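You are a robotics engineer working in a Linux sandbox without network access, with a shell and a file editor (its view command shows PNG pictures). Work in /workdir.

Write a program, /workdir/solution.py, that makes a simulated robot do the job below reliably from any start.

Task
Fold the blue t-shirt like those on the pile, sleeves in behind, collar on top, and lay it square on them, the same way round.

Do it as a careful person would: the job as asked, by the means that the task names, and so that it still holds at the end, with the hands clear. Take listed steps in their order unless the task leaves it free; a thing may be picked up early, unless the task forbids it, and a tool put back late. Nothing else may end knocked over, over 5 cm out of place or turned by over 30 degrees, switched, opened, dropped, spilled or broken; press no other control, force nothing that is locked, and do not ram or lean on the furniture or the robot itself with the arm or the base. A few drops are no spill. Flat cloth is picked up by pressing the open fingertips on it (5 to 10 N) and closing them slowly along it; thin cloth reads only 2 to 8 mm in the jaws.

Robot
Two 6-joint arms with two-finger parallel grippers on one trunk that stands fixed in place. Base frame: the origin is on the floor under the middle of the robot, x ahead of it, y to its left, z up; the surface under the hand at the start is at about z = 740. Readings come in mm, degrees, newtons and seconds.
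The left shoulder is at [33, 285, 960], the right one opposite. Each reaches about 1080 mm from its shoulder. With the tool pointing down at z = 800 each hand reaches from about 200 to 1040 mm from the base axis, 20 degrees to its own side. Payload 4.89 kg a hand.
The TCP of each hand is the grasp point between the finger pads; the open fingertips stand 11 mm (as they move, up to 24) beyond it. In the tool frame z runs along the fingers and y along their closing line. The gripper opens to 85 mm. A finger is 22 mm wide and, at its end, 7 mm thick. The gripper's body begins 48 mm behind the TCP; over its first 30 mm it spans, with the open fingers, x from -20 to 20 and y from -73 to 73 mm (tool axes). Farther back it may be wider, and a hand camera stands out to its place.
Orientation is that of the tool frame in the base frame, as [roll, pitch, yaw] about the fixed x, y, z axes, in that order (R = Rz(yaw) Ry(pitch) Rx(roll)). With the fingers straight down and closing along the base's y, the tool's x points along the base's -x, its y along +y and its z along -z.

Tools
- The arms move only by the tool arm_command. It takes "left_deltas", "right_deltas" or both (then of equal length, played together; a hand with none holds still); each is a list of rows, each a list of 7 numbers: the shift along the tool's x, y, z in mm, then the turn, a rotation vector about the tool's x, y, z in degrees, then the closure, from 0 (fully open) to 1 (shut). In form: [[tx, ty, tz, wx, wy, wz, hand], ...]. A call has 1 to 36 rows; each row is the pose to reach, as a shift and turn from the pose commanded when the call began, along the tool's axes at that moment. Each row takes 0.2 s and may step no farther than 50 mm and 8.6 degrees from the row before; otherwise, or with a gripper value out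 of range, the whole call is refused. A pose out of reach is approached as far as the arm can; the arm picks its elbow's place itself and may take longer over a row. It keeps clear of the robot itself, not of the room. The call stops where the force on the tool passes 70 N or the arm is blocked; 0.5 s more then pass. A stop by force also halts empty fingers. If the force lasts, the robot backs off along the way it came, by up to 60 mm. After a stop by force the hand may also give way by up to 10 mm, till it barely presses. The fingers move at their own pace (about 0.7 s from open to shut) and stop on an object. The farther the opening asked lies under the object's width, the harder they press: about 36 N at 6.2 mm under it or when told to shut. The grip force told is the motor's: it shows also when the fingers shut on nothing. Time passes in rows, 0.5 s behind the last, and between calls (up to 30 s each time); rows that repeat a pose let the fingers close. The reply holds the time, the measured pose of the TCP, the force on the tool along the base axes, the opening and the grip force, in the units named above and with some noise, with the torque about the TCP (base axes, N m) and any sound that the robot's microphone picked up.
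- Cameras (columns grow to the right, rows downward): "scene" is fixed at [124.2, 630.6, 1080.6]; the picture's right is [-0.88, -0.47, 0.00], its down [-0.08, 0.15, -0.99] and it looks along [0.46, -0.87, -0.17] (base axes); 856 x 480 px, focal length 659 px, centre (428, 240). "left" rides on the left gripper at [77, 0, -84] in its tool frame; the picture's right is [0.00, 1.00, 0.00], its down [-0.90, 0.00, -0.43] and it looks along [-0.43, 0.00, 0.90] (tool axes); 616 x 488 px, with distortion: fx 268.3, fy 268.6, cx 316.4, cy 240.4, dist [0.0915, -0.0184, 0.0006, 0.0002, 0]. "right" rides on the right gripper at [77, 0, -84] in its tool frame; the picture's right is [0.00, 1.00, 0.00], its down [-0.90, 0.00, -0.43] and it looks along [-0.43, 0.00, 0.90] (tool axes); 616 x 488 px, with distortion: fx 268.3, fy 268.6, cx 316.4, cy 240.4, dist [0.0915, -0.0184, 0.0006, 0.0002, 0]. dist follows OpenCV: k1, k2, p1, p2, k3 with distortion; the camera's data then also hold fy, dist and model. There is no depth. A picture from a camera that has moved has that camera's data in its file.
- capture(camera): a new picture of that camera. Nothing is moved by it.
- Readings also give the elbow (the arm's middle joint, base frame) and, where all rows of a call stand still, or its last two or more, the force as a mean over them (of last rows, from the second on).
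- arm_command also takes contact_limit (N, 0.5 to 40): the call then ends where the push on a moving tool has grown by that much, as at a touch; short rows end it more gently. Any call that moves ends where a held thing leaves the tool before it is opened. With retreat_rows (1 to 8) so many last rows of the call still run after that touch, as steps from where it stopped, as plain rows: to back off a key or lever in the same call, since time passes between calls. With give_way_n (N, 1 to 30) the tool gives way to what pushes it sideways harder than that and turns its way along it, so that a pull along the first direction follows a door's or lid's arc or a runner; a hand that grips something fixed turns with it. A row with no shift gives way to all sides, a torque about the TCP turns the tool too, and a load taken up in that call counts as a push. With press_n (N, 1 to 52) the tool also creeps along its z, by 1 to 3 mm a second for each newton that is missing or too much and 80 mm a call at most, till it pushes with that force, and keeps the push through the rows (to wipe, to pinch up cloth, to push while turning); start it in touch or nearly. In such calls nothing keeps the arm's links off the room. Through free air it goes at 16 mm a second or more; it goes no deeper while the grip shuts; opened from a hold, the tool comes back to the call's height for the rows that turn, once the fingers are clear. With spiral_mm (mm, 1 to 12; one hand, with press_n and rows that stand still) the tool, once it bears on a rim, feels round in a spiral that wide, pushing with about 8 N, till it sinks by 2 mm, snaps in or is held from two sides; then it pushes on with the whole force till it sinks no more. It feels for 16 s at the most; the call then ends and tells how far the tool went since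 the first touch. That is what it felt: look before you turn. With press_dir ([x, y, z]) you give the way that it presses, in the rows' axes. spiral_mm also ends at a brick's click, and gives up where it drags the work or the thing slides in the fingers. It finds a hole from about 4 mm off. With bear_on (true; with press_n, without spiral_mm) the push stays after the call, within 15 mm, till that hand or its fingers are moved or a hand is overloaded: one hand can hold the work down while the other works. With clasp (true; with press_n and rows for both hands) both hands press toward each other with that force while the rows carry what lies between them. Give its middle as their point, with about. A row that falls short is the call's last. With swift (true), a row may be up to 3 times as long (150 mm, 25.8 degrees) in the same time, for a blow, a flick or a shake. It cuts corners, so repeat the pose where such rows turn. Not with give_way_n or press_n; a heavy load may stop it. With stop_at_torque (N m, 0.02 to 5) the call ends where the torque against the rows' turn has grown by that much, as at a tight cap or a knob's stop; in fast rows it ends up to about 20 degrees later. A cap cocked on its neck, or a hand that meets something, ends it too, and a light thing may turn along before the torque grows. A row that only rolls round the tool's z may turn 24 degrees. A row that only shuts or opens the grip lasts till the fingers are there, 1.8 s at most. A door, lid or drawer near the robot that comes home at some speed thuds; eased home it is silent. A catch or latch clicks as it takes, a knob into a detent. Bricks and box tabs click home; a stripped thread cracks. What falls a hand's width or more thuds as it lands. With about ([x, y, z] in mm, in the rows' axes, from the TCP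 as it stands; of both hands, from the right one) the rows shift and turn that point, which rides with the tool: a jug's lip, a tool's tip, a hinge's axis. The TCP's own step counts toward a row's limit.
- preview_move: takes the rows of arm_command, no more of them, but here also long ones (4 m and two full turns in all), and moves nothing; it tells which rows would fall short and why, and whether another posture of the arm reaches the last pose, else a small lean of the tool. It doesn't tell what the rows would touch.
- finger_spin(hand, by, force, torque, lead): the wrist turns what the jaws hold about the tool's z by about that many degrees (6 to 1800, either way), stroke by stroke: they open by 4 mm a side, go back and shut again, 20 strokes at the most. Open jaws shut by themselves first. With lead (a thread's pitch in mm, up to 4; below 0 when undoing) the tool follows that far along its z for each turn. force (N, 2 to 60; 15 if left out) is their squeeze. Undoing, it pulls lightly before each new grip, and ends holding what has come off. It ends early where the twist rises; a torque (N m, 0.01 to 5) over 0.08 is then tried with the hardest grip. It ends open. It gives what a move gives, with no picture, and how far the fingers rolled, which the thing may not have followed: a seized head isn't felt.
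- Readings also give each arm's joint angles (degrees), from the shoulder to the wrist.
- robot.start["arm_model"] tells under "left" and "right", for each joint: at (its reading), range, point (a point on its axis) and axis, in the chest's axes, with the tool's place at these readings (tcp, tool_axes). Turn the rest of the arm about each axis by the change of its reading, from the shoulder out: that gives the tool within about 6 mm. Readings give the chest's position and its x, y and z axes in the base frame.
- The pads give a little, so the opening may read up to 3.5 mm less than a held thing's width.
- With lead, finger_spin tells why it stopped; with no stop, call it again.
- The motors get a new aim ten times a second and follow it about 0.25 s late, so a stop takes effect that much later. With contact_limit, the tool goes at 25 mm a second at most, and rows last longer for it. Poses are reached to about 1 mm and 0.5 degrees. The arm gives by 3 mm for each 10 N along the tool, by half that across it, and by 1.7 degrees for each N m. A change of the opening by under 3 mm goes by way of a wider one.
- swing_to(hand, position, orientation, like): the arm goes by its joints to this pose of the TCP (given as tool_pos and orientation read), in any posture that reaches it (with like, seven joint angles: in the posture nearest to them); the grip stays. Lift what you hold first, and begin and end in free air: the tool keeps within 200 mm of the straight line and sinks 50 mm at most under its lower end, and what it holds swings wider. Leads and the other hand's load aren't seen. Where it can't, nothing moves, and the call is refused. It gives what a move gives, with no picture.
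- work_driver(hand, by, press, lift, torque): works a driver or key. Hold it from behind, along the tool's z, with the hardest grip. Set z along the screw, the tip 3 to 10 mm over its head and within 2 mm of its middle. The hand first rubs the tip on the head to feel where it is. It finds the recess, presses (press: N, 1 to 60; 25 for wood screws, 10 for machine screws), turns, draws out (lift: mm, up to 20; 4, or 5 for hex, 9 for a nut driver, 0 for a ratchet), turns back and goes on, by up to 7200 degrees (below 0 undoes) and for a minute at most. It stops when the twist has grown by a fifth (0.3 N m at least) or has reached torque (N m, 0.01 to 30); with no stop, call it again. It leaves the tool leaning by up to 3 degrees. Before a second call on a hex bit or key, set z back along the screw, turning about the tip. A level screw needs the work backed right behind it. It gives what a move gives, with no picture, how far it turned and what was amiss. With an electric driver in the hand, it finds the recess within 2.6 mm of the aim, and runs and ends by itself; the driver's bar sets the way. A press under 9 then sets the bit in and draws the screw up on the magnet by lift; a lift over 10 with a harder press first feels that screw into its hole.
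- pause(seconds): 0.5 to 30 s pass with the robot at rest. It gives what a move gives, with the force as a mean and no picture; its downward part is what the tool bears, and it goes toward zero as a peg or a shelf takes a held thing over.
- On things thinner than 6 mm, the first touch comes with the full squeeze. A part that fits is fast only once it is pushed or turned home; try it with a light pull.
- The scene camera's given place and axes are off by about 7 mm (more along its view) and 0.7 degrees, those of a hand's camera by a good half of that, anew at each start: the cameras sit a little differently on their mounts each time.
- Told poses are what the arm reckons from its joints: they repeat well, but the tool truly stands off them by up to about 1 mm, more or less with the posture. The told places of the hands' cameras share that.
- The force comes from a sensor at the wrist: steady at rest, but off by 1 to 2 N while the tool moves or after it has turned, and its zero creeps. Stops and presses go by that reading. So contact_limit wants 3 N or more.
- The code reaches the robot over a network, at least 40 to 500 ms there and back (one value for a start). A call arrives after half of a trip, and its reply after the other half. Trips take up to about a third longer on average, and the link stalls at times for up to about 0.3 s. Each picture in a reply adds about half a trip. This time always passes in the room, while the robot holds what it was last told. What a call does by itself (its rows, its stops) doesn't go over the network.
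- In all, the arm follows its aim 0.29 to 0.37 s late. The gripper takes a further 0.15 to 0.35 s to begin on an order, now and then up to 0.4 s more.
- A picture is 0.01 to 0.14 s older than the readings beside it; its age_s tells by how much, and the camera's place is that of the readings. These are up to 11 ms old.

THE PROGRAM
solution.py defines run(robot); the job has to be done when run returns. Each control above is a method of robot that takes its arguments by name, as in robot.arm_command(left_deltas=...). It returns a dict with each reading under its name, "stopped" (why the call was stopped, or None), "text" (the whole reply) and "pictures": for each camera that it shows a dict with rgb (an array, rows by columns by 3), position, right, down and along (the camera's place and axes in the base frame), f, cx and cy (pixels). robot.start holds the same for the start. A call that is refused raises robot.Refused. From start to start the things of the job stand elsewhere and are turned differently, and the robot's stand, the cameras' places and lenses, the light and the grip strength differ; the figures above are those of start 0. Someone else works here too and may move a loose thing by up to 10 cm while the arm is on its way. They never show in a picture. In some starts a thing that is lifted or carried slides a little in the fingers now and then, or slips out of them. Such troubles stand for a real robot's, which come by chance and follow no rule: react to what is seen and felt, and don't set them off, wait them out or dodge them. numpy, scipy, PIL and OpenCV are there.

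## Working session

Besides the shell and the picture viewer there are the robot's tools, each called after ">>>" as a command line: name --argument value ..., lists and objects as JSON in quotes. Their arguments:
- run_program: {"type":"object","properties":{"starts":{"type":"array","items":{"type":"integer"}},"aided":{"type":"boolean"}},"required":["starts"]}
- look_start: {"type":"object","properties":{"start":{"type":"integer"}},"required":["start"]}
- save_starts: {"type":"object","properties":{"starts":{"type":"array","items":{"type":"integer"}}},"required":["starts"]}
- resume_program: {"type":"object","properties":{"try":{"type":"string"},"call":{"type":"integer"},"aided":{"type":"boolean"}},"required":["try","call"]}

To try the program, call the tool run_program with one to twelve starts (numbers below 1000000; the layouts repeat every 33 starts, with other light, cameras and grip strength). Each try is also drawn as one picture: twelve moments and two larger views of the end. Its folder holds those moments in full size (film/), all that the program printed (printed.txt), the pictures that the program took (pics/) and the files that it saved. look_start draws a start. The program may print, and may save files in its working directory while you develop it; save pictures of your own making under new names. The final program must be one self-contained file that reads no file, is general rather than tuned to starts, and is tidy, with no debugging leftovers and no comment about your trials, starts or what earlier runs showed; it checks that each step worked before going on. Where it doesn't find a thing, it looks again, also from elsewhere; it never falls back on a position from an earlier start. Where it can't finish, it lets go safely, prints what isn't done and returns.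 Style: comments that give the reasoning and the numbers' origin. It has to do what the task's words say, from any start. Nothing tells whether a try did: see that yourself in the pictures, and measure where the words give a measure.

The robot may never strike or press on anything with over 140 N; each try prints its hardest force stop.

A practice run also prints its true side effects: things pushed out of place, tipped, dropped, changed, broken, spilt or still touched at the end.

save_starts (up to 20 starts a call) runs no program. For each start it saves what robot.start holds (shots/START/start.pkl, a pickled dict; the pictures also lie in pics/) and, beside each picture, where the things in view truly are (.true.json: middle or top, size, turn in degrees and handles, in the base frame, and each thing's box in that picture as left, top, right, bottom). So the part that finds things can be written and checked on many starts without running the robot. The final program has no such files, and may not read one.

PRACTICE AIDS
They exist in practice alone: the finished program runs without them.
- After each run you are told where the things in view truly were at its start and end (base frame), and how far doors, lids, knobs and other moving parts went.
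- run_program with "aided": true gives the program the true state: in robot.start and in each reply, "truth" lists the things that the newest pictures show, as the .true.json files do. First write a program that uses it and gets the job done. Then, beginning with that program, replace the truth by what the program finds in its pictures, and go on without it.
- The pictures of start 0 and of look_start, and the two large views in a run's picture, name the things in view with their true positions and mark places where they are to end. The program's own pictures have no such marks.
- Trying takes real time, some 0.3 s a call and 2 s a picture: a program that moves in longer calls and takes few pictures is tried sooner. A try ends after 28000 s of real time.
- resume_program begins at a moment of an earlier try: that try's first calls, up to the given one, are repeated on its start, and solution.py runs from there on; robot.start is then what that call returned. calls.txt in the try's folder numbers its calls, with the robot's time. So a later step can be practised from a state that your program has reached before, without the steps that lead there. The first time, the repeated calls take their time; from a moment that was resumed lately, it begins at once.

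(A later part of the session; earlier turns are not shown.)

View /workdir/tmp/a.png

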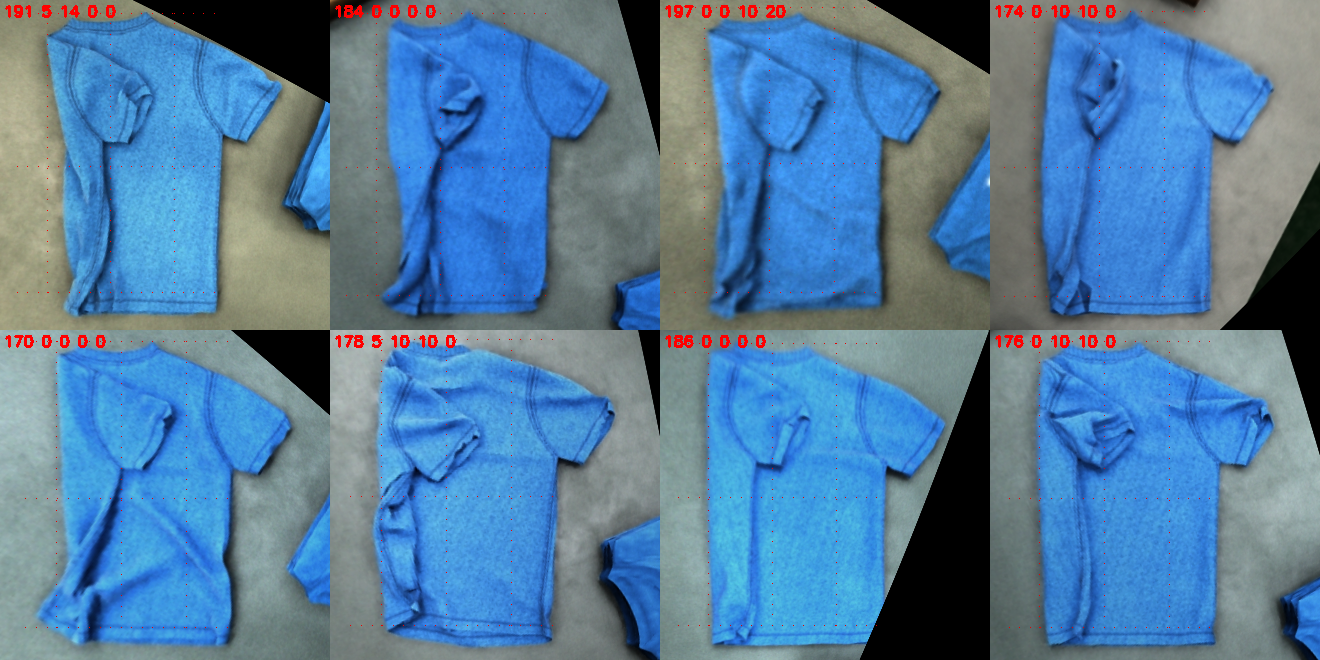

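```bash
cd /workdir/dev; wc -l *.py; cat mk.sh; cat p0_head.py p1_arm.py p2_move.py
```

```text
   36 dbg.py
   17 e1.py
    9 e10.py
   12 e11.py
   15 e12.py
    8 e13.py
   17 e14.py
    8 e15.py
   29 e16.py
   12 e17.py
   12 e18.py
   14 e19.py
   22 e2.py
   59 e3.py
   22 e4.py
   18 e5.py
    6 e6.py
   20 e7.py
   21 e8.py
   16 e9.py
   42 ecommon.py
   32 fake.py
   52 lib0.py
    9 load.py
   80 p0_head.py
   65 p1_arm.py
  213 p2_move.py
  140 p3_see.py
   90 p4_scene.py
   81 p5_shirt.py
  189 p6_hold.py
  296 p7_job.py
   19 vis0.py
 1681 total
cd /workdir/dev; cat p[0-9]_*.py dbg.py ecommon.py $1 > ../solution.py
from collections import namedtuple
from itertools import combinations, product
from operator import itemgetter

import numpy as np
import cv2
from scipy import ndimage
from scipy.optimize import least_squares
from scipy.spatial import cKDTree
from scipy.spatial.transform import Rotation

HANDS = ("left", "right")
UP = np.array([0.0, 0.0, 1.0])
TABLE = 740.0       # height of the table, from the robot's description
TIP = 24.0          # shut fingertips stand this far beyond the TCP
FULL_OPEN = 85.0
CAMERA = np.array([77.0, 0.0, -84.0])       # a hand's camera, in tool axes from the TCP


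def unit(v):
    v = np.asarray(v, float)
    return v / np.maximum(np.linalg.norm(v, axis=-1, keepdims=True), 1e-9)


def heading(degrees):
    return np.stack([np.cos(np.radians(degrees)), np.sin(np.radians(degrees))], -1)


def bearing(v):
    return float(np.degrees(np.arctan2(v[1], v[0])))


def cross(a, b):
    return a[..., 0] * b[..., 1] - a[..., 1] * b[..., 0]


def wrap(degrees, period=360.0):
    return (degrees + period / 2) % period - period / 2


def at(xy, height):
    """The point so high over the table."""
    return np.array([xy[0], xy[1], TABLE + height])


def mirrored(u, v):
    return np.array([[u, v], [-u, v]], float)


class Axes:
    """A garment's own axes on the table: u across, v from the collar toward the hem."""

    def __init__(self, origin, collar):
        self.origin, self.collar = np.asarray(origin, float), collar
        self.u, self.v = heading(collar + 90), -heading(collar)

    def world(self, uv):
        uv = np.asarray(uv, float)
        return self.origin + uv[..., :1] * self.u + uv[..., 1:] * self.v

    def local(self, xy):
        return (np.asarray(xy, float) - self.origin) @ np.array([self.u, self.v]).T


class Setback(Exception):
    """A step did not work; the hands let go and the job is taken up afresh."""


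def tool_frames(yaw, pitch=0.0, roll=0.0):
    """Tool pointing down, its camera side facing away from `yaw`, closing across `yaw`.
    Pitch swings the fingers toward `yaw` and keeps both tips level; roll swings them sideways."""
    angles = np.stack(np.broadcast_arrays(yaw, -np.asarray(pitch), roll), -1).astype(float)
    return Rotation.from_euler("ZYX", angles, degrees=True).as_matrix() @ np.diag([-1.0, 1.0, -1.0])


def tip_shortfall(opening):
    """Open fingertips end short of shut ones, by 13 mm at full opening: they swing on links."""
    return 13.0 * (max(opening - 10.0, 0.0) / (FULL_OPEN - 10.0)) ** 2


class Arm:
    """Closed-form posture of one arm (elbow up, wrist ahead, as it starts) and balls that cover it."""

    # Balls on the hand, (x, y, z, radius) in tool axes from the TCP: fingers, their links, body,
    # wrist housing, camera, and a boss on the back that stands 52 mm off the axis.
    HAND = np.array([[0, 14, 2, 16], [0, -14, 2, 16], [0, 32, -42, 25], [0, -32, -42, 25],
                     [0, 0, -90, 42], [0, 0, -140, 42], [0, 0, -190, 42], [0, 0, -235, 45],
                     [0, 0, -270, 45], [80, 0, -92, 27], [-33, 14, -88, 24], [-33, -14, -88, 24]], float)
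    RADII = np.r_[HAND[:, 3], [45] * 5, [48] * 4, [65] * 4]

    def __init__(self, model):
        point = np.array(model["point"], float) + model["chest"]
        axis = np.array(model["axis"], float)
        self.base = point[0]
        self.side = -np.sign(axis[0][2])                       # +1 left, -1 right
        in_plane = lambda v: np.linalg.norm(v - (v @ axis[1]) * axis[1])
        self.upper = in_plane(point[3] - point[1])
        self.fore = in_plane(point[4] - point[3])
        self.offset = abs((point[5] - point[0]) @ axis[1])
        self.knuckle = abs((point[6] - point[5]) @ axis[5])
        self.hand = abs((np.array(model["tcp"]) + model["chest"] - point[5]) @ axis[6])

    def posture(self, tip, frames):
        """For fingertips at `tip` and each tool frame: reach to spare (mm), last joint (degrees),
        how squarely the wrist is bent (0 = singular) and the balls' centres."""
        x, z = frames[..., 0], frames[..., 2]
        tcp = tip - TIP * z
        wrist = tcp - self.hand * z
        d = wrist - self.base
        radius = np.maximum(np.hypot(d[:, 0], d[:, 1]), self.offset + 1)
        swing = np.arctan2(d[:, 1], d[:, 0]) + self.side * np.arcsin(self.offset / radius)
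        ahead = np.stack([np.cos(swing), np.sin(swing), 0 * swing], -1)
        across = np.cross(UP, ahead)
        out = self.side * across
        knuckle = np.cross(z, across)
        bend = np.linalg.norm(knuckle, axis=-1)
        knuckle = unit(knuckle)
        inner = wrist - self.knuckle * knuckle
        end = inner + self.offset * out
        span = np.linalg.norm(end - self.base, axis=-1)
        line = (end - self.base) / span[:, None]
        along = np.minimum((span ** 2 + self.upper ** 2 - self.fore ** 2) / (2 * span), self.upper)
        elbow = (self.base + along[:, None] * line
                 + np.sqrt(self.upper ** 2 - along ** 2)[:, None] * np.cross(line, across))
        spin = np.degrees(np.arctan2(np.sum(np.cross(knuckle, x) * z, -1), -np.sum(knuckle * x, -1)))
        links = [inner + 30 * knuckle, inner - 25 * knuckle, end - 70 * out, end - 20 * out, end + 20 * out]
        links += [end + k * (elbow - end) for k in (0.2, 0.4, 0.6, 0.8)]
        links += [elbow] + [elbow + k * (self.base - elbow) - self.offset * out for k in (0, 0.25, 0.5)]
        balls = np.concatenate([tcp[:, None] + self.HAND[:, :3] @ frames.transpose(0, 2, 1),
                                np.stack(links, 1)], 1)
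        spare = np.minimum(self.upper + self.fore - span, np.minimum(span - 150, radius - self.offset - 60))
        return spare, self.side * spin, bend, balls


def gaps_between(balls_a, balls_b):
    """Least clearance between two arms for every pair of their postures."""
    a, b = balls_a.astype("f4"), balls_b.astype("f4")
    centre = a[:, 0].mean(0)
    a, b = (a - centre).reshape(-1, 3), (b - centre).reshape(-1, 3)
    d = np.sqrt(np.maximum((a * a).sum(1)[:, None] + (b * b).sum(1) - 2 * a @ b.T, 0))
    radii = Arm.RADII.astype("f4")
    d = (d.reshape(len(balls_a), len(radii), -1) - radii[:, None]).min(1)
    return (d.reshape(len(balls_a), len(balls_b), -1) - radii).min(2)


class Stop:
    """A waypoint: for each hand a pose [x, y, z, yaw, lean x, lean y] of its fingertips. The lean is
    a wish; `kind` says how far the planner may depart from it. `speed` (mm/s) is for the way there."""

    # (pitch, roll) choices, and the cost of being 30 degrees off the wish. A pinch needs both
    # fingertips on the table, so it allows no roll; hanging cloth hardly cares how the hand leans.
    ANY = np.array([(p, r) for p in range(-84, 85, 12) for r in range(-84, 85, 12) if np.hypot(p, r) < 88], float)
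    LEANS = {"pinch": (np.array([(p, 0) for p in range(-56, 57, 8)], float), 2.0),
             "low": (ANY, 1.0), "free": (ANY, 0.15)}

    def __init__(self, poses, kind="free", speed=230.0, name=None):
        self.poses, self.kind, self.speed, self.name = poses, kind, speed, name
        self.slides = [0.0]     # shifts of the first hand against the second, as they pinch here in turn

    def leans(self, pose):
        """The leans to choose from, and what each costs."""
        if self.kind not in self.LEANS:
            return pose[None, 4:], np.zeros(1)
        choices, weight = self.LEANS[self.kind]
        axes = heading(pose[3] + np.array([0, 90]))
        leans = (choices + [0, (self.kind == "pinch") * axes[1] @ pose[4:]]) @ axes
        return leans, weight * ((leans - pose[4:]) ** 2).sum(1) / 900


def leaned(yaw, lean):
    """Tool frame for a yaw and a lean: the horizontal vector (degrees) that the fingers swing along."""
    lean = np.asarray(lean, float)
    tilt = np.stack([lean[..., 1], -lean[..., 0], 0 * lean[..., 0]], -1)
    return Rotation.from_rotvec(tilt, degrees=True).as_matrix() @ tool_frames(yaw)


class Body:
    """Plans and plays the moves of both arms."""

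    IMPOSSIBLE = 1000.0

    def __init__(self, robot):
        self.robot = robot
        self.now = robot.start
        chest = np.array(robot.start["chest position"], float)
        self.arms = {h: Arm(dict(robot.start["arm_model"][h], chest=chest)) for h in HANDS}
        self.opening = {h: FULL_OPEN for h in HANDS}
        self.ground = lambda xy: np.full(xy.shape[:-1], TABLE)

    def frame(self, hand):
        return Rotation.from_euler("xyz", self.now[hand + "_orientation"], degrees=True).as_matrix()

    def tip(self, hand):
        return np.array(self.now[hand + "_tool_pos"]) + TIP * self.frame(hand)[:, 2]

    def unwound(self, hand, tip, yaw):
        """The same yaw, counted so that going straight to it never passes the last joint's stop."""
        arm = self.arms[hand]
        ahead = bearing(tip - arm.base) + 12 * arm.side
        return ahead + wrap(yaw - ahead)

    def pose(self, hand):
        frame, tip = self.frame(hand), self.tip(hand)
        lean = unit(frame[:2, 2]) * np.degrees(np.arccos(np.clip(-frame[2, 2], -1, 1)))
        upright = leaned(0, lean).T @ frame
        yaw = np.degrees(np.arctan2(upright[0, 1], upright[0, 0]))
        joints = self.now[hand + "_joint angles"]
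        rough = self.arms[hand].side * (joints[-1] - joints[0])
        return np.r_[tip, rough + wrap(yaw - rough), lean]

    def choices(self, hand, stop, pose, caution=0.0):
        """Cost and covering balls for the best leans of one hand at one waypoint. Plans for cloth that
        is yet to be laid take `caution`: it may come to lie 25 mm off."""
        arm, (leans, cost) = self.arms[hand], stop.leans(pose)
        spare, spin, bend, balls = arm.posture(pose[:3], leaned(pose[3], leans))
        rough = arm.side * (pose[3] - bearing(pose[:3] - arm.base)) - 12
        spin = rough + wrap(spin - rough)
        upper = balls[:, 2:-4]
        room = (upper[..., 2] - Arm.RADII[2:-4] - self.ground(upper[..., :2])).min(1)
        post = (np.hypot(balls[..., 0] - arm.base[0], balls[..., 1]) - Arm.RADII - 50).min(1)
        lack = np.maximum.reduce([6 - spare, abs(spin) - 170 + 8 * caution, 100 * (0.3 - bend), 3 - room, -post])
        cost = (cost + (1 + 6 * caution) * (np.maximum(35 - spare, 0) / 20) ** 2 + (np.maximum(20 - room, 0) / 15) ** 2
                + np.where(lack > 0, self.IMPOSSIBLE + 20 * lack, 0))
        keep = np.argsort(cost)[:32]
        return cost[keep], leans[keep], balls[keep]

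    def plan(self, stops, from_here=True):
        """Choose for each hand which way round its jaws stand, and its lean at every waypoint, so
        that all is in reach and clear (dynamic programming). Gives (cost, [(stop, poses)])."""
        hands, first = list(stops[0].poses), int(from_here)
        stops = [Stop({h: self.pose(h) for h in hands}, "start")] * first + list(stops)
        marks, steps = [0.0], [stops[0]]
        for i, (before, stop) in enumerate(zip(stops, stops[1:])):
            way = max(np.linalg.norm(stop.poses[h][:3] - before.poses[h][:3]) for h in hands)
            parts = int(way // 110) + 1
            parts += 3 * (before.kind == "start")       # the wrists may turn far on this leg
            marks += [i + k / parts for k in range(1, parts + 1)]
            steps += [Stop(None, "free", stop.speed)] * (parts - 1) + [stop]
        options = {h: [] for h in hands}
        for h in hands:
            for flip in (0,) if stops[-1].kind == "fixed" else (0, 180):
                poses = np.array([stop.poses[h] for stop in stops])
                poses[first:, 3] += self.unwound(h, poses[first, :3], poses[first, 3] + flip) - poses[first, 3]
                track = np.column_stack([np.interp(marks, range(len(stops)), column) for column in poses.T])
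                options[h].append((track, [self.choices(h, step, pose, 1 - first) for step, pose in zip(steps, track)]))
        best = (np.inf, None)
        bound = lambda pair: sum(c[0][0] for _, table in pair for c in table[first:])
        for pair in sorted(product(*options.values()), key=bound):
            if bound(pair) >= best[0]:
                break
            cost, leans = self.cheapest_leans(steps, [table for _, table in pair], 1 - first)
            cost += sum(np.abs(np.diff(track[:, 3])).sum() for track, _ in pair) / 300
            if cost < best[0]:
                best = (cost, [(step, {h: np.r_[pair[k][0][i, :4], leans[i][k]] for k, h in enumerate(hands)})
                               for i, step in enumerate(steps)][first:])
        return best

    def cheapest_leans(self, steps, tables, caution):
        total, back, previous = 0.0, [], None
        for i, step in enumerate(steps):
            first = tables[0][i]
            second = tables[1][i] if len(tables) == 2 else (np.zeros(1), np.zeros((1, 2)), None)
            cost = first[0][:, None] + second[0]
            if second[2] is not None:
                gap = np.min([gaps_between(first[2] + slide, second[2]) for slide in step.slides], 0) - 6 * caution
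                cost = cost + (np.maximum(35 - gap, 0) / 20) ** 2 + self.IMPOSSIBLE * (gap < 8)
            if step.kind == "start":
                cost = 0 * cost
            if previous is not None:
                change = [((old[:, None] - new[1]) ** 2).sum(2) / 1200 for old, new in zip(previous, (first, second))]
                half = total[:, None, :] + change[0][:, :, None]
                whole = half.min(0)[:, :, None] + change[1]
                back.append((half.argmin(0), whole.argmin(1)))
                total = whole.min(1)
            total = total + cost
            previous = (first[1], second[1])
        picks = [np.unravel_index(total.argmin(), total.shape)]
        for from_first, from_second in back[::-1]:
            b = from_second[picks[0]]
            picks.insert(0, (from_first[picks[0][0], b], b))
        return total.min(), [[table[i][1][pick[k]] for k, table in enumerate(tables)] for i, pick in enumerate(picks)]

    def command(self, tracks, **options):
        """One call: for each hand a list of poses, at the opening last set for it."""
        rows = {}
        for hand, poses in tracks.items():
            origin, axes = np.array(self.now[hand + "_tool_pos"]), self.frame(hand)
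            rows[hand + "_deltas"] = []
            for pose in poses:
                frame = leaned(pose[3], pose[4:])
                shift = axes.T @ (pose[:3] - TIP * frame[:, 2] - origin)
                turn = Rotation.from_matrix(axes.T @ frame).as_rotvec(degrees=True)
                rows[hand + "_deltas"].append([*map(float, shift), *map(float, turn), self.closure(hand)])
        self.now = self.robot.arm_command(**rows, **options)

    def closure(self, hand):
        return float(np.clip(1 - self.opening[hand] / FULL_OPEN, 0, 1))

    def play(self, route, until=None, **options):
        """Follow a planned route up to the waypoint of that name, and take that part off it."""
        part = []
        while route and not (part and until and part[-1][0].name == until):
            part.append(route.pop(0))
        hands = list(part[0][1])
        knots = {h: np.array([self.pose(h)] + [poses[h] for _, poses in part]) for h in hands}
        # Rows last 0.2 s and may step 50 mm and 8.6 degrees.
        spans = np.full(len(part), 0.05)
        for h in hands:
            d = np.diff(knots[h], axis=0)
            spans = np.maximum.reduce([spans, np.linalg.norm(d[:, :3], axis=1) / [0.2 * s.speed for s, _ in part],
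                                       (abs(d[:, 3]) + np.linalg.norm(d[:, 4:], axis=1)) / 8.3])
        clock = np.r_[0, np.cumsum(spans)]
        # Shorter first and last rows keep hanging cloth from swinging.
        count = int(np.ceil(clock[-1] + 1.0))
        pace = np.ones(count)
        pace[[0, -1]] = 0.5
        times = np.cumsum(pace) * clock[-1] / pace.sum()
        tracks = {h: np.column_stack([np.interp(times, clock, column) for column in knots[h].T]) for h in hands}
        begin = 0
        while begin < count:
            end = min(begin + 36, count)
            for h in hands:       # a rotation vector cannot tell half a turn or more
                far = np.flatnonzero(np.abs(tracks[h][begin:end, 3:] - tracks[h][begin, 3:]).sum(1) > 165)
                end = begin + far[0] if len(far) else end
            self.command({h: tracks[h][begin:end] for h in hands}, **options)
            if self.now["stopped"] or max(np.linalg.norm(self.tip(h) - tracks[h][end - 1, :3]) for h in hands) > 15:
                return False
            begin = end
        return True

    def grip(self, openings, rows=1, shifts=None, **options):
        """Move the fingers in so many equal steps, while the hands make the given shifts (base axes)."""
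        deltas = {}
        for hand, opening in openings.items():
            before = np.r_[np.zeros(6), self.closure(hand)]
            self.opening[hand] = opening
            shift = self.frame(hand).T @ shifts[hand] if shifts else np.zeros(3)
            deltas[hand + "_deltas"] = np.linspace(before, np.r_[shift, 0, 0, 0, self.closure(hand)], rows + 1)[1:].tolist()
        self.now = self.robot.arm_command(**deltas, **options)

    def viewpoint(self, hand, target, distance, yaw, aside):
        """Pose that has `target` in the middle of the finger-free part of the picture, from as
        nearly above `target + aside` as the arm reaches."""
        arm = self.arms[hand]
        home = unit(arm.base[:2] - target[:2])
        best = (np.inf, None)
        for slant in range(-24, 60, 4):
            ray = unit(np.r_[-aside / distance - np.tan(np.radians(slant)) * home, -1])
            # That middle lies 10 degrees off the fingers' direction.
            lean = unit(ray[:2]) * np.degrees(np.arccos(-ray[2])) - 10 * heading(yaw)
            tip = target - distance * ray - leaned(yaw, lean) @ (CAMERA - [0, 0, TIP])
            pose = np.r_[tip, self.unwound(hand, tip, yaw), lean]
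            cost = self.choices(hand, Stop(None, "fixed"), pose)[0][0] + abs(slant) / 8
            if cost < best[0]:
                best = (cost, pose)
        return best[1]
```

```bash
cd /workdir/dev; cat p3_see.py p4_scene.py
```

```text
class Patch:
    """A square-pixel map of part of a level plane; rows run along x, columns along y."""

    def __init__(self, centre, half, step):
        self.step, self.origin = step, np.asarray(centre[:2], float) - half
        ticks = np.arange(0, 2 * half, step)
        self.xy = np.stack(np.meshgrid(ticks, ticks, indexing="ij"), -1) + self.origin

    def sample(self, image, xy):
        index = np.clip(np.rint((xy - self.origin) / self.step).astype(int), 0, len(image) - 1)
        return image[index[..., 0], index[..., 1]]

    def outline(self, mask, spacing=4.0):
        """The largest blob's outline, anticlockwise, as evenly spaced points."""
        contours = cv2.findContours(mask.astype("u1"), cv2.RETR_EXTERNAL, cv2.CHAIN_APPROX_NONE)[0]
        points = max(contours, key=cv2.contourArea)[:, 0, ::-1] * self.step + self.origin
        return resample(ndimage.gaussian_filter1d(points, 1.0, axis=0, mode="wrap"), spacing)

    def fill(self, outline):
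        mask = np.zeros(self.xy.shape[:2], "u1")
        corners = np.rint((outline - self.origin)[:, ::-1] / self.step).astype("i4")
        return cv2.fillPoly(mask, [corners], 1) > 0


def area_of(outline):
    return 0.5 * cross(outline, np.roll(outline, -1, 0)).sum()


def resample(outline, spacing):
    outline = outline if area_of(outline) > 0 else outline[::-1]
    ring = np.vstack([outline, outline[:1]])
    length = np.r_[0, np.cumsum(np.linalg.norm(np.diff(ring, axis=0), axis=1))]
    ticks = np.linspace(0, length[-1], max(int(length[-1] / spacing), 8), endpoint=False)
    return np.column_stack([np.interp(ticks, length, column) for column in ring.T])


class View:
    """One picture with its camera's place."""

    def __init__(self, picture, camera, correction=np.zeros(6)):
        self.camera, self.rgb = camera, np.asarray(picture["rgb"], "u1")
        self.told = (np.array(picture["position"], float),
                     np.column_stack([picture[k] for k in ("right", "down", "along")]))
        self.position, self.axes = self.corrected(correction)
        self.lens = np.array([[picture["f"], 0, picture["cx"]],
                              [0, picture.get("fy", picture["f"]), picture["cy"]], [0, 0, 1]], float)
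        self.distortion = np.array(picture.get("dist", np.zeros(5)), float)
        self.clear = self.unhidden()

    def corrected(self, correction):
        """Place and axes after a small shift (mm) and turn (degrees) in the camera's own axes."""
        position, axes = self.told
        return position + axes @ correction[:3], axes @ Rotation.from_rotvec(correction[3:], degrees=True).as_matrix()

    def unhidden(self):
        """Pixels that the hand's own fingers leave free: these are dark and rise from the lower edge,
        to no higher than the picture's middle."""
        bright = cv2.GaussianBlur(self.rgb, (0, 0), 1.5).max(2)
        dark = bright < 0.55 * np.percentile(bright, 80)
        dark[:len(dark) // 2 + 10] = False
        dark = cv2.morphologyEx(dark.astype("u1"), cv2.MORPH_CLOSE, np.ones((15, 15), "u1"))
        labels = ndimage.label(dark)[0]
        fingers = np.isin(labels, labels[-1][labels[-1] > 0])
        return cv2.dilate(fingers.astype("u1"), np.ones((19, 19), "u1")) == 0

    def pixels(self, points):
        local = (points - self.position) @ self.axes
        x, y = np.moveaxis(local[..., :2] / np.maximum(local[..., 2:], 1.0), -1, 0)
        k1, k2, p1, p2, k3 = self.distortion
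        r2 = np.minimum(x * x + y * y, 3.0)       # the lens model turns back far outside the picture
        gain = 1 + r2 * (k1 + r2 * (k2 + r2 * k3))
        u = self.lens[0, 0] * (x * gain + 2 * p1 * x * y + p2 * (r2 + 2 * x * x)) + self.lens[0, 2]
        v = self.lens[1, 1] * (y * gain + 2 * p2 * x * y + p1 * (r2 + 2 * y * y)) + self.lens[1, 2]
        return np.where(r2 < 3.0, u, -99).astype("f4"), np.where(r2 < 3.0, v, -99).astype("f4")

    def hide(self, points):
        """Leave out the pixels covered by the convex body with these corners."""
        u, v = self.pixels(points)
        corners = np.column_stack([u, v])[u != -99]
        if len(corners) > 2:
            self.clear &= cv2.fillConvexPoly(np.zeros(self.clear.shape, "u1"), cv2.convexHull(corners.astype("i4")), 1) == 0

    def from_above(self, patch, height):
        """The picture laid onto the plane so high over the table, and where it covers that plane."""
        u, v = self.pixels(np.dstack([patch.xy, np.full(patch.xy.shape[:2], TABLE + height)]))
        seen = cv2.remap(self.clear.astype("f4"), u, v, cv2.INTER_LINEAR) > 0.99
        return cv2.remap(self.rgb, u, v, cv2.INTER_LINEAR), seen

    def colours(self, patch, height):
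        """Masks of the patch: seen, blue cloth, bare table, and not blue but bright (print).
        The table is grey, so its colour tells each picture's cast and exposure."""
        image, seen = self.from_above(patch, height)
        log = np.log(cv2.GaussianBlur(image.astype("f4"), (0, 0), 0.8) + 12)
        blue, green, light = log[..., 2] - log[..., 0], log[..., 1] - log[..., ::2].mean(2), log.mean(2)
        grey = seen & (abs(blue) < 0.25) & (abs(green) < 0.1) & (light > np.log(85))
        if grey.sum() > 200:
            blue, green, light = (c - np.median(c[grey]) for c in (blue, green, light))
        else:
            light = light - np.log(170)
        cloth = seen & (blue > 0.26) & (green < 0.42 * blue)
        table = seen & (abs(blue) < 0.1) & (abs(green) < 0.055) & (light > -0.55) & (light < 0.3)
        return seen, cloth, table, seen & (blue < 0.26) & (light > -0.15)


def landmarks(view, patch):
    """SIFT features of the view from above, which looks alike from any pose, with their rays."""
    image, seen = view.from_above(patch, 20.0)
    grey = cv2.createCLAHE(2.0).apply(image[..., 0])
    mask = cv2.erode(seen.astype("u1"), np.ones((11, 11), "u1"))
    keys, codes = cv2.SIFT_create(900, contrastThreshold=0.025, enable_precise_upscale=True).detectAndCompute(grey, mask)
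    xy = np.array([k.pt[::-1] for k in keys]).reshape(-1, 2) * patch.step + patch.origin
    rays = unit(np.column_stack([xy, np.full(len(xy), TABLE + 20.0)]) - view.position) @ view.axes
    return xy, rays, codes


def calibrate(views, centre):
    """The hand cameras sit about 4 mm and 0.4 degrees off their told places, which is 6 mm on the
    table. Find the corrections that make the rays to the same landmark meet."""
    patch = Patch(centre, 640, 1.6)
    marks = [landmarks(view, patch) for view in views]
    pairs = []
    for a, b in combinations(range(len(views)), 2):
        if min(len(marks[a][0]), len(marks[b][0])) < 2:
            continue
        found = cv2.BFMatcher().knnMatch(marks[a][2], marks[b][2], k=2)
        i, j = np.array([(m.queryIdx, m.trainIdx) for m, n in found if m.distance < 0.75 * n.distance], int).reshape(-1, 2).T
        near = np.linalg.norm(marks[a][0][i] - marks[b][0][j], axis=1) < 90
        pairs.append((a, b, marks[a][1][i[near]], marks[b][1][j[near]]))

    def misses(x):
        places = [view.corrected(x.reshape(2, 6)[HANDS.index(view.camera)]) for view in views]
        gaps = [unit(np.cross(ra @ places[a][1].T, rb @ places[b][1].T)) @ (places[a][0] - places[b][0])
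                for a, b, ra, rb in pairs]
        gaps = np.concatenate([[0.0], *gaps])
        # False matches count little (Cauchy, 1 mm); the told places count by their stated errors.
        return np.r_[np.sign(gaps) * np.sqrt(np.log1p(gaps ** 2)), x / np.tile([2.5] * 3 + [0.25] * 3, 2)]

    return dict(zip(HANDS, least_squares(misses, np.zeros(12), max_nfev=40).x.reshape(2, 6)))


def disc(radius):
    return cv2.getStructuringElement(cv2.MORPH_ELLIPSE, (2 * int(radius) + 1,) * 2)


def opened(mask, radius):
    return cv2.morphologyEx(mask.astype("u1"), cv2.MORPH_OPEN, disc(radius)) > 0


def closed(mask, radius):
    return cv2.morphologyEx(mask.astype("u1"), cv2.MORPH_CLOSE, disc(radius)) > 0


def blobs(mask, least):
    labels, count = ndimage.label(mask)
    return [labels == k for k in np.flatnonzero(np.bincount(labels.ravel()) >= least) if k]


def silhouette(views, patch, height):
    """Where the plane at this height cuts through garments: the cells that (nearly) every view
    that sees them shows as cloth or as print enclosed by cloth. Also the print, and what was seen."""
    seen, cloth, white = (np.zeros(patch.xy.shape[:2]) for _ in range(3))
    for view in views:
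        sees, blue, _, bright = view.colours(patch, height)
        solid = sees & ~np.any(blobs(opened(sees & ~blue, 1), 14000 / patch.step ** 2), axis=0)
        seen, cloth, white = seen + sees, cloth + solid, white + (solid & bright)
    return (cloth > 0.8 * seen), (white > 0.5 * seen), seen > 0


def fit_box(outline, angle):
    """The box around an outline, turned like the rectangle that best follows its sides (rounded
    corners and lumps count little there). Gives its axes, from its middle, and (width, length)."""
    def misses(x):
        return (np.abs(Axes(x[:2], x[2]).local(outline)) - x[3:] / 2).max(1)

    guess = np.r_[outline.mean(0), angle, 0.95 * np.ptp(Axes((0, 0), angle).local(outline), axis=0)]
    axes = Axes((0, 0), least_squares(misses, guess, loss="soft_l1", f_scale=2.0).x[2])
    u, v = axes.local(outline).T
    bounds = np.array([np.percentile(u, [5, 95]), [v.min(), v.max()]])
    return Axes(axes.world(bounds.mean(1)), axes.collar), np.ptp(bounds, axis=1)


class Folded:
    """The top of a stack of folded shirts: middle, the way the collar points, size, height, print."""

    def __init__(self, views, near):
        patch = Patch(near, 200, 2.0)
        inner = np.linalg.norm(patch.xy - near, axis=-1) < 110
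        self.height = min(range(10, 130, 3), key=lambda height: self.disagreement(views, near, height))
        # The rounded edges lie about 10 mm lower than the top.
        cloth = opened(silhouette(views, patch, self.height - 10)[0], 2)
        cloth = max(blobs(cloth, 1), key=lambda blob: (blob & inner).sum())
        self.outline = patch.outline(cloth)
        _, sides, angle = cv2.minAreaRect(self.outline.astype("f4"))
        axes, self.size = fit_box(self.outline, angle + 90 * (sides[1] > sides[0]))
        self.fullness = area_of(self.outline) / self.size.prod()
        # The print is on the chest, so the collar is at the other end.
        self.print = patch.xy[cloth & silhouette(views, patch, self.height)[1]]
        self.axes = Axes(axes.origin, wrap(axes.collar + 180 * (axes.local(self.print)[:, 1].sum() < 0)))

    @staticmethod
    def disagreement(views, near, height):
        """Laid onto the plane of the top shirt, all views show its print in the same place."""
        patch = Patch(near, 100, 3.0)
        layers = [view.colours(patch, height) for view in views]
        seen, white = sum(layer[0].astype(float) for layer in layers), sum(layer[3].astype(float) for layer in layers)
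        return (white * (seen - white)).sum() / max((white * (seen - 1)).sum(), 1)

    def corners(self, margin=0.0):
        signs = np.array([[1, 1], [1, -1], [-1, -1], [-1, 1]])
        return self.axes.world(signs * (self.size / 2 + margin))


def find_pile(views, patch):
    """Of the blue things, the pile is the rectangle with a print on it."""
    cloth = opened(silhouette(views, patch, 45.0)[0], 40 / patch.step)
    stacks = [Folded(views, patch.xy[blob].mean(0)) for blob in blobs(cloth, 15000 / patch.step ** 2)]
    stacks = [s for s in stacks if s.fullness > 0.82 and len(s.print) > 300]
    return max(stacks, key=lambda s: s.fullness, default=None)


def table_top(views, patch, inside):
    """The stretch of table, bare or under cloth, around a point that is known to be on it."""
    layers = [view.colours(patch, 0.0) for view in views]
    seen = sum(layer[0].astype(int) for layer in layers)
    top = sum((layer[1] | layer[2]).astype(int) for layer in layers) > 0.5 * seen
    top = opened(closed(top | silhouette(views, patch, 0.0)[0], 6 / patch.step), 70 / patch.step)
    labels = ndimage.label(top)[0]
    return top & (labels == patch.sample(labels, inside))
```

```bash
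cd /workdir/dev; cat p5_shirt.py p6_hold.py
```

```text
# Half the outline of such a shirt lying flat, (u, v) in mm as measured from above: back of the
# neck, collar point, shoulder, the cuff's two corners, armpit, hem corner.
HALF_PATTERN = np.array([(0, 10), (25, 8), (46, 0), (58, 13), (100, 30), (150, 50),
                         (205, 77), (252, 115), (199, 193), (157, 182), (157, 432)], float)
PATTERN = resample(np.vstack([HALF_PATTERN, HALF_PATTERN[:0:-1] * [-1, 1]]), 8.0)
CUFF, ARMPIT, HEM = HALF_PATTERN[[7, 9, 10]]


def align(model, outline, axes, mutual=False, scale=15.0):
    """Shift and turn `axes` until the `model` points (in these axes) lie on the outline; points
    more than about `scale` off count little. Gives the axes and the mean distance left."""
    on_outline, on_model = cKDTree(outline), cKDTree(model)
    for _ in range(25):
        a, b = model, outline[on_outline.query(axes.world(model))[1]]
        if mutual:
            a, b = np.vstack([a, model[on_model.query(axes.local(outline))[1]]]), np.vstack([b, outline])
        gaps = np.linalg.norm(axes.world(a) - b, axis=1)
        weights = 1 / (1 + (gaps / scale) ** 2)
        from_middle, to_middle = np.average(a, 0, weights), np.average(b, 0, weights)
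        a, b = axes.world(a) - axes.world(from_middle), b - to_middle
        collar = axes.collar + np.degrees(np.arctan2(weights @ cross(a, b), weights @ (a * b).sum(1)))
        axes = Axes(Axes(to_middle, collar).world(-from_middle), collar)
    return axes, np.minimum(gaps, 50).mean()


class Shirt:
    """The loose shirt as it is seen from above."""

    def __init__(self, outline, face_up, axes=None):
        self.outline, self.face_up, self.axes = outline, face_up, axes
        self.middle = (outline.min(0) + outline.max(0)) / 2
        self.spread = area_of(outline) / area_of(PATTERN)
        if axes is None:
            guesses = [Axes(Axes(outline.mean(0), a).world(-PATTERN.mean(0)), a) for a in range(0, 360, 15)]
            fits = [align(PATTERN, outline[::2], guess, True) for guess in guesses]
            self.axes, self.misfit = min(fits, key=lambda fit: fit[1] + 0.1 * self.stray_notches(fit[0]))
            if self.misfit < 10:        # nearly flat: the body alone gives the axes, wherever the sleeves lie
                self.axes = align(PATTERN[abs(PATTERN[:, 0]) <= HEM[0]], outline, self.axes, scale=6.0)[0]

    def stray_notches(self, axes):
        """How far the outline's notches lie from the armpits: this tells a side from the hem."""
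        before, after = np.roll(self.outline, 8, 0), np.roll(self.outline, -8, 0)
        depth = np.maximum(cross(unit(after - before), self.outline - before), 0.01)
        off = np.linalg.norm(abs(axes.local(self.outline)) - ARMPIT, axis=1)
        return np.average(np.minimum(off, 200), weights=depth ** 3)

    def local(self):
        return self.axes.local(self.outline)

    def extreme(self, direction, v_range=(-np.inf, np.inf)):
        """The outline's farthest point in a direction, in the shirt's axes."""
        points = self.local()
        outside = abs(points[:, 1] - np.clip(points[:, 1], *v_range))
        return points[np.argmax(points @ direction - 10 * outside)]

    def edge(self, start, direction):
        """Where the ray from `start` last leaves the outline, in the shirt's axes."""
        points, direction = self.local() - start, np.array(direction, float)
        along, off = points @ direction, abs(cross(points, direction))
        return start + direction * along[off < off.min() + 3].max()

    def corners(self, side):
        """The cuff's upper corner and the hem's corner on one side, in the shirt's axes."""
        return np.array([self.extreme((side, -0.15), (20, 230)), self.extreme((side, 1))])

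    def flaw(self, side):
        """How far the outline strays from the flat shirt's on one side, at worst."""
        points, pattern = self.local() * [side, 1], PATTERN[PATTERN[:, 0] > 0]
        return max(cKDTree(points).query(pattern)[0].max(), cKDTree(PATTERN).query(points[points[:, 0] > 0])[0].max())

    def tips(self):
        """The two points of the outline that lie farthest apart."""
        apart = np.linalg.norm(self.outline[:, None] - self.outline, axis=-1)
        return self.outline[list(np.unravel_index(apart.argmax(), apart.shape))]

    def outward(self, tip):
        """The direction in which a corner of the outline points."""
        nearby = self.outline[np.linalg.norm(self.outline - tip, axis=1) < 45]
        return bearing(tip - nearby.mean(0) + 5 * unit(tip - self.middle))


OPENING = 44.0      # jaws before a pinch: the inner finger INSET inside the edge, the outer one clear of it
INSET = 28.0
TRAIL = 0.0
DRAG = 50.0
RISE = 0.42
SCOOP = (0, 0, 0)
TAPER = (2, 10)
GRIP_U = 56.0

# The inner finger comes down on `point` and stays there, so that the garment is not dragged; the
# outer one slides in from the bearing `outward`, which may be varied by `slack` to gain reach.
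Pinch = namedtuple("Pinch", "point outward slack scoop", defaults=(0.0,))
# Where both hands' fingertips go next, at one height or each at its own, and by how many degrees
# they trail behind the hands there.
Leg = namedtuple("Leg", "points height kind speed name trail", defaults=("low", 150.0, None, 0.0))


class Hold:
    """The planned route on which two hands pinch the cloth, carry it along legs and rise again."""

    def __init__(self, body, pinches, legs, level=0.0, stiff=False, from_here=True):
        self.cost, self.route = np.inf, None
        self.forward = unit(np.mean(legs[-1].points, 0) - np.mean(legs[-2].points, 0))
        legs = legs + [Leg(legs[-1].points + 25 * self.forward, legs[-1].height + 70, trail=legs[-1].trail)]
        held = np.array([pinch.point for pinch in pinches])
        rough = awkwardness(body, [(held, 0)] + [leg[:2] for leg in legs])
        for k in np.argsort(rough):
            if rough[k] > min(rough) + (3 if self.cost < body.IMPOSSIBLE else 8):
                break
            hands = HANDS[::1 - 2 * k]
            ways = np.array([self.easiest_way(body, h, pinch) for h, pinch in zip(hands, pinches)])
            stops = self.stops(hands, held, ways, legs, level)
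            for stop, (h, way, pinch) in product(stops[:2], zip(hands, ways, pinches)):
                stop.poses[h][4:] = -pinch.scoop * heading(way)
            shifts = [np.r_[-OPENING / 2 * heading(way), 0] for way in ways]
            stops[1].slides += [shifts[0], shifts[0] - shifts[1]]
            cost, route = body.plan(stops, from_here)
            if stiff and cost < body.IMPOSSIBLE:
                cost, route = cost, body.plan(self.untwisted(stops, route), from_here)[1]
            cost += 2 * rough[k] + sum(((way - pinch.outward) / 30) ** 2 for way, pinch in zip(ways, pinches))
            if cost < self.cost:
                self.cost, self.route, self.shifts = cost, route, dict(zip(hands, shifts))
        for stop, poses in self.route:
            for pose in poses.values():     # a leaning fingertip, 22 mm wide, comes down with its corner
                pose[2] += 11 * np.sin(np.radians(np.linalg.norm(pose[4:]))) * (stop.name in ("down", "laid"))

    @staticmethod
    def easiest_way(body, hand, pinch):
        """A pinching hand can lean only across its closing line, so far away that line must turn."""
        def cost(way):
            tip = at(pinch.point + OPENING / 2 * heading(way), 0)
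            poses = [np.r_[tip, body.unwound(hand, tip, way + turn), 0, 0] for turn in (90, -90)]
            return (((way - pinch.outward) / 30) ** 2
                    + 2 * min(body.choices(hand, Stop(None, "pinch"), pose)[0][0] for pose in poses))

        return min(pinch.outward + np.linspace(-1, 1, 9) * pinch.slack, key=cost)

    def stops(self, hands, held, ways, legs, level):
        """Both hands turn with the line between them, and never the way round that crosses the arms."""
        sides = np.array([1, -1] if hands == HANDS else [-1, 1])

        def stop(points, height, turn, trail, *rest):
            places = zip(hands, points, height + np.zeros(2), ways + 90 + turn)
            return Stop({h: np.r_[at(p, z), yaw, -trail * self.forward] for h, p, z, yaw in places}, *rest)

        def state(points, height):
            line = sides @ points
            return np.r_[np.mean(points, 0), 90 + wrap(bearing(line) - 90), np.linalg.norm(line), height + np.zeros(2)]

        jaws = held + OPENING / 2 * heading(ways)
        stops = [stop(jaws, level + 90, 0, 0, "pinch", 230.0, "over"),
                 stop(jaws, level + 3 - tip_shortfall(OPENING), 0, 0, "pinch", 120.0, "down")]
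        first = before = state(held, level)
        for leg in legs:
            after = state(leg.points, leg.height)
            for step in np.linspace(before, after, int(abs(after[2] - before[2]) // 22) + 2)[1:]:
                points = step[:2] + np.outer(sides, heading(step[2])) * step[3] / 2
                stops.append(stop(points, step[4:], step[2] - first[2], leg.trail, leg.kind, leg.speed))
            stops[-1].name, before = leg.name, after
        return stops

    def width(self):
        left, right = (self.route[-1][1][h][:3] for h in HANDS)
        return np.linalg.norm(left - right)

    def narrow(self, width, until=None):
        """Bring the hands to no more than this far apart, up to the waypoint of that name."""
        for stop, poses in self.route:
            line = poses["left"][:3] - poses["right"][:3]
            step = unit(line) * max(np.linalg.norm(line) - width, 0) / 2
            poses["left"][:3] -= step
            poses["right"][:3] += step
            if until and stop.name == until:
                break

    @staticmethod
    def untwisted(stops, route):
        """A thick packet would be wrung if the hands pitched while they hold it, so they wish for
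        the pitch that the hardest waypoint needs from the pinch on."""
        for h in HANDS:
            pitch = max((poses[h][4:] @ heading(poses[h][3]) for stop, poses in route if stop.poses), key=abs)
            for stop, poses in route:
                if stop.poses:
                    stop.poses[h][4:] += pitch * heading(poses[h][3])
        return stops


def awkwardness(body, path):
    """A quick guess at what a hold costs, for each way of sharing it between the hands. `path`
    lists (pair of points, height); the pairs may be whole arrays of candidates."""
    bases = np.array([body.arms[h].base[:2] for h in HANDS])
    costs = [0.0, 0.0]
    for k, order in enumerate((1, -1)):
        for points, height in path:
            points = points[..., ::order, :]
            # Upright hands reach 920 mm and leaning ones 1060, less above the shoulders.
            far = np.linalg.norm(points - bases, axis=-1) + 0.15 * np.maximum(height - 220, 0)
            reach = np.maximum([(far - 860) / 100, (far - 1020) / 15, (380 - points[..., 0]) / 70], 0)
            uncrossed = cross(unit(points - bases), unit(points[..., :1, :] - points[..., 1:, :])).max(-1)
            costs[k] = costs[k] + ((reach ** 2).sum((0, -1)) + (np.maximum(0.8 - uncrossed, 0) / 0.3) ** 2) / len(path)
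    return costs


def laying(pinches, ends, way, hang):
    """Lift cloth until it hangs free, `hang` below each hand, and draw it down along `way`. The
    hands go DRAG farther than they sink, so that what already lies on the table is pulled smooth."""
    hang = hang + np.zeros(2)
    start = ends - (hang[:, None] + DRAG) * way
    return pinches, [Leg(np.array([pinch.point for pinch in pinches]), 100, speed=200.0),
                     Leg(start, hang + 20, "free", 230.0, "hung"),
                     Leg(start + 25 * way, hang - 15, "free", 230.0),
                     Leg(ends - (70 + 0.7 * DRAG) * way, 55, speed=230.0, trail=TRAIL),
                     Leg(ends, 8, speed=120.0, name="laid", trail=TRAIL)]


def side_points(side):
    """Where a hold by cuff and hem corner sits, in the flat shirt's axes."""
    return np.array([CUFF - [12, 3], HEM - 10]) * [side, 1]


def side_lay(place, side, pinches=None):
    """Lay the shirt by one side. Without pinches it is taken to lie there already, turned over."""
    pinches = pinches or [Pinch(p, bearing(-side * place.u), 60) for p in place.world(side_points(-side))]
    return laying(pinches, place.world(side_points(side)), side * place.u, side_points(1)[:, 0] + CUFF[0] - 10)


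def folding(axes, starts, ends, outward, slack, scoop, drop):
    """Turn an edge over. The hands go straight up to above the fold and straight down again, so that
    the cloth always hangs slack from them and what lies on the table is not pulled along."""
    starts, ends = axes.world(starts), axes.world(ends)
    way = np.linalg.norm(ends - starts, axis=1)
    legs = [Leg(starts + part * (ends - starts), part * drop + rise * way, trail=part * TRAIL)
            for part, rise in ((0.15, 0.2), (0.42, RISE), (0.58, RISE), (0.85, 0.17), (1.0, 0.0))]
    return [Pinch(p, bearing(outward), slack, scoop) for p in starts], legs[:-1] + [legs[-1]._replace(name="laid")]


def side_fold(axes, corners, half_width):
    """Sleeve and hem corner go in together. The fold runs narrower toward the hem, so that the
    lower half later hides behind the upper. The bend itself takes up about 12 mm."""
    side = np.sign(corners[0, 0])
    starts = corners - [[side * INSET, 0], [side * INSET, 18]]
    lines = side * (half_width - np.array(TAPER))
    ends = np.column_stack([2 * lines - starts[:, 0] + side * 12, starts[:, 1] + [4, -4]])
    return folding(axes, starts, ends, side * axes.u, 80, SCOOP[0], 12)


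def hem_fold(axes, hem_points, length):
    """The hem goes up behind the shoulders. The thick bend takes up about 20 mm."""
    starts = hem_points - [0, INSET]
    ends = np.column_stack([starts[:, 0], 2 * length - starts[:, 1] + 20])
    return *folding(axes, starts, ends, axes.v, 40, SCOOP[1], 20), 2.0


def stacking(axes, length, pile, short=0.0):
    """Hang the packet up by its fold, which pins all flaps, set its collar on the pile's collar
    and lower it toward the pile's fold: that turns it face up. `axes` start at its collar."""
    held = axes.world(mirrored(GRIP_U, length - 32))
    hang = length - 6
    over_pile = lambda v: pile.axes.world(mirrored(-GRIP_U, v + short - length / 2))
    legs = [Leg(held - 0.3 * hang * axes.v, 0.68 * hang),
            Leg(held - 0.8 * hang * axes.v, hang + 20),
            Leg(held - 0.8 * hang * axes.v, hang + pile.height + 40, name="hung"),
            Leg(over_pile(-4), hang + pile.height + 40, speed=180.0, name="above"),
            Leg(over_pile(-4), hang + pile.height, speed=100.0),
            Leg(over_pile(0.53 * hang), 0.62 * hang + pile.height, speed=120.0, trail=TRAIL / 2),
            Leg(over_pile(hang - 16), pile.height + 19, speed=120.0, name="laid", trail=TRAIL)]
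    return [Pinch(p, axes.collar + 180, 24, SCOOP[2]) for p in held], legs, 5.0, True
```

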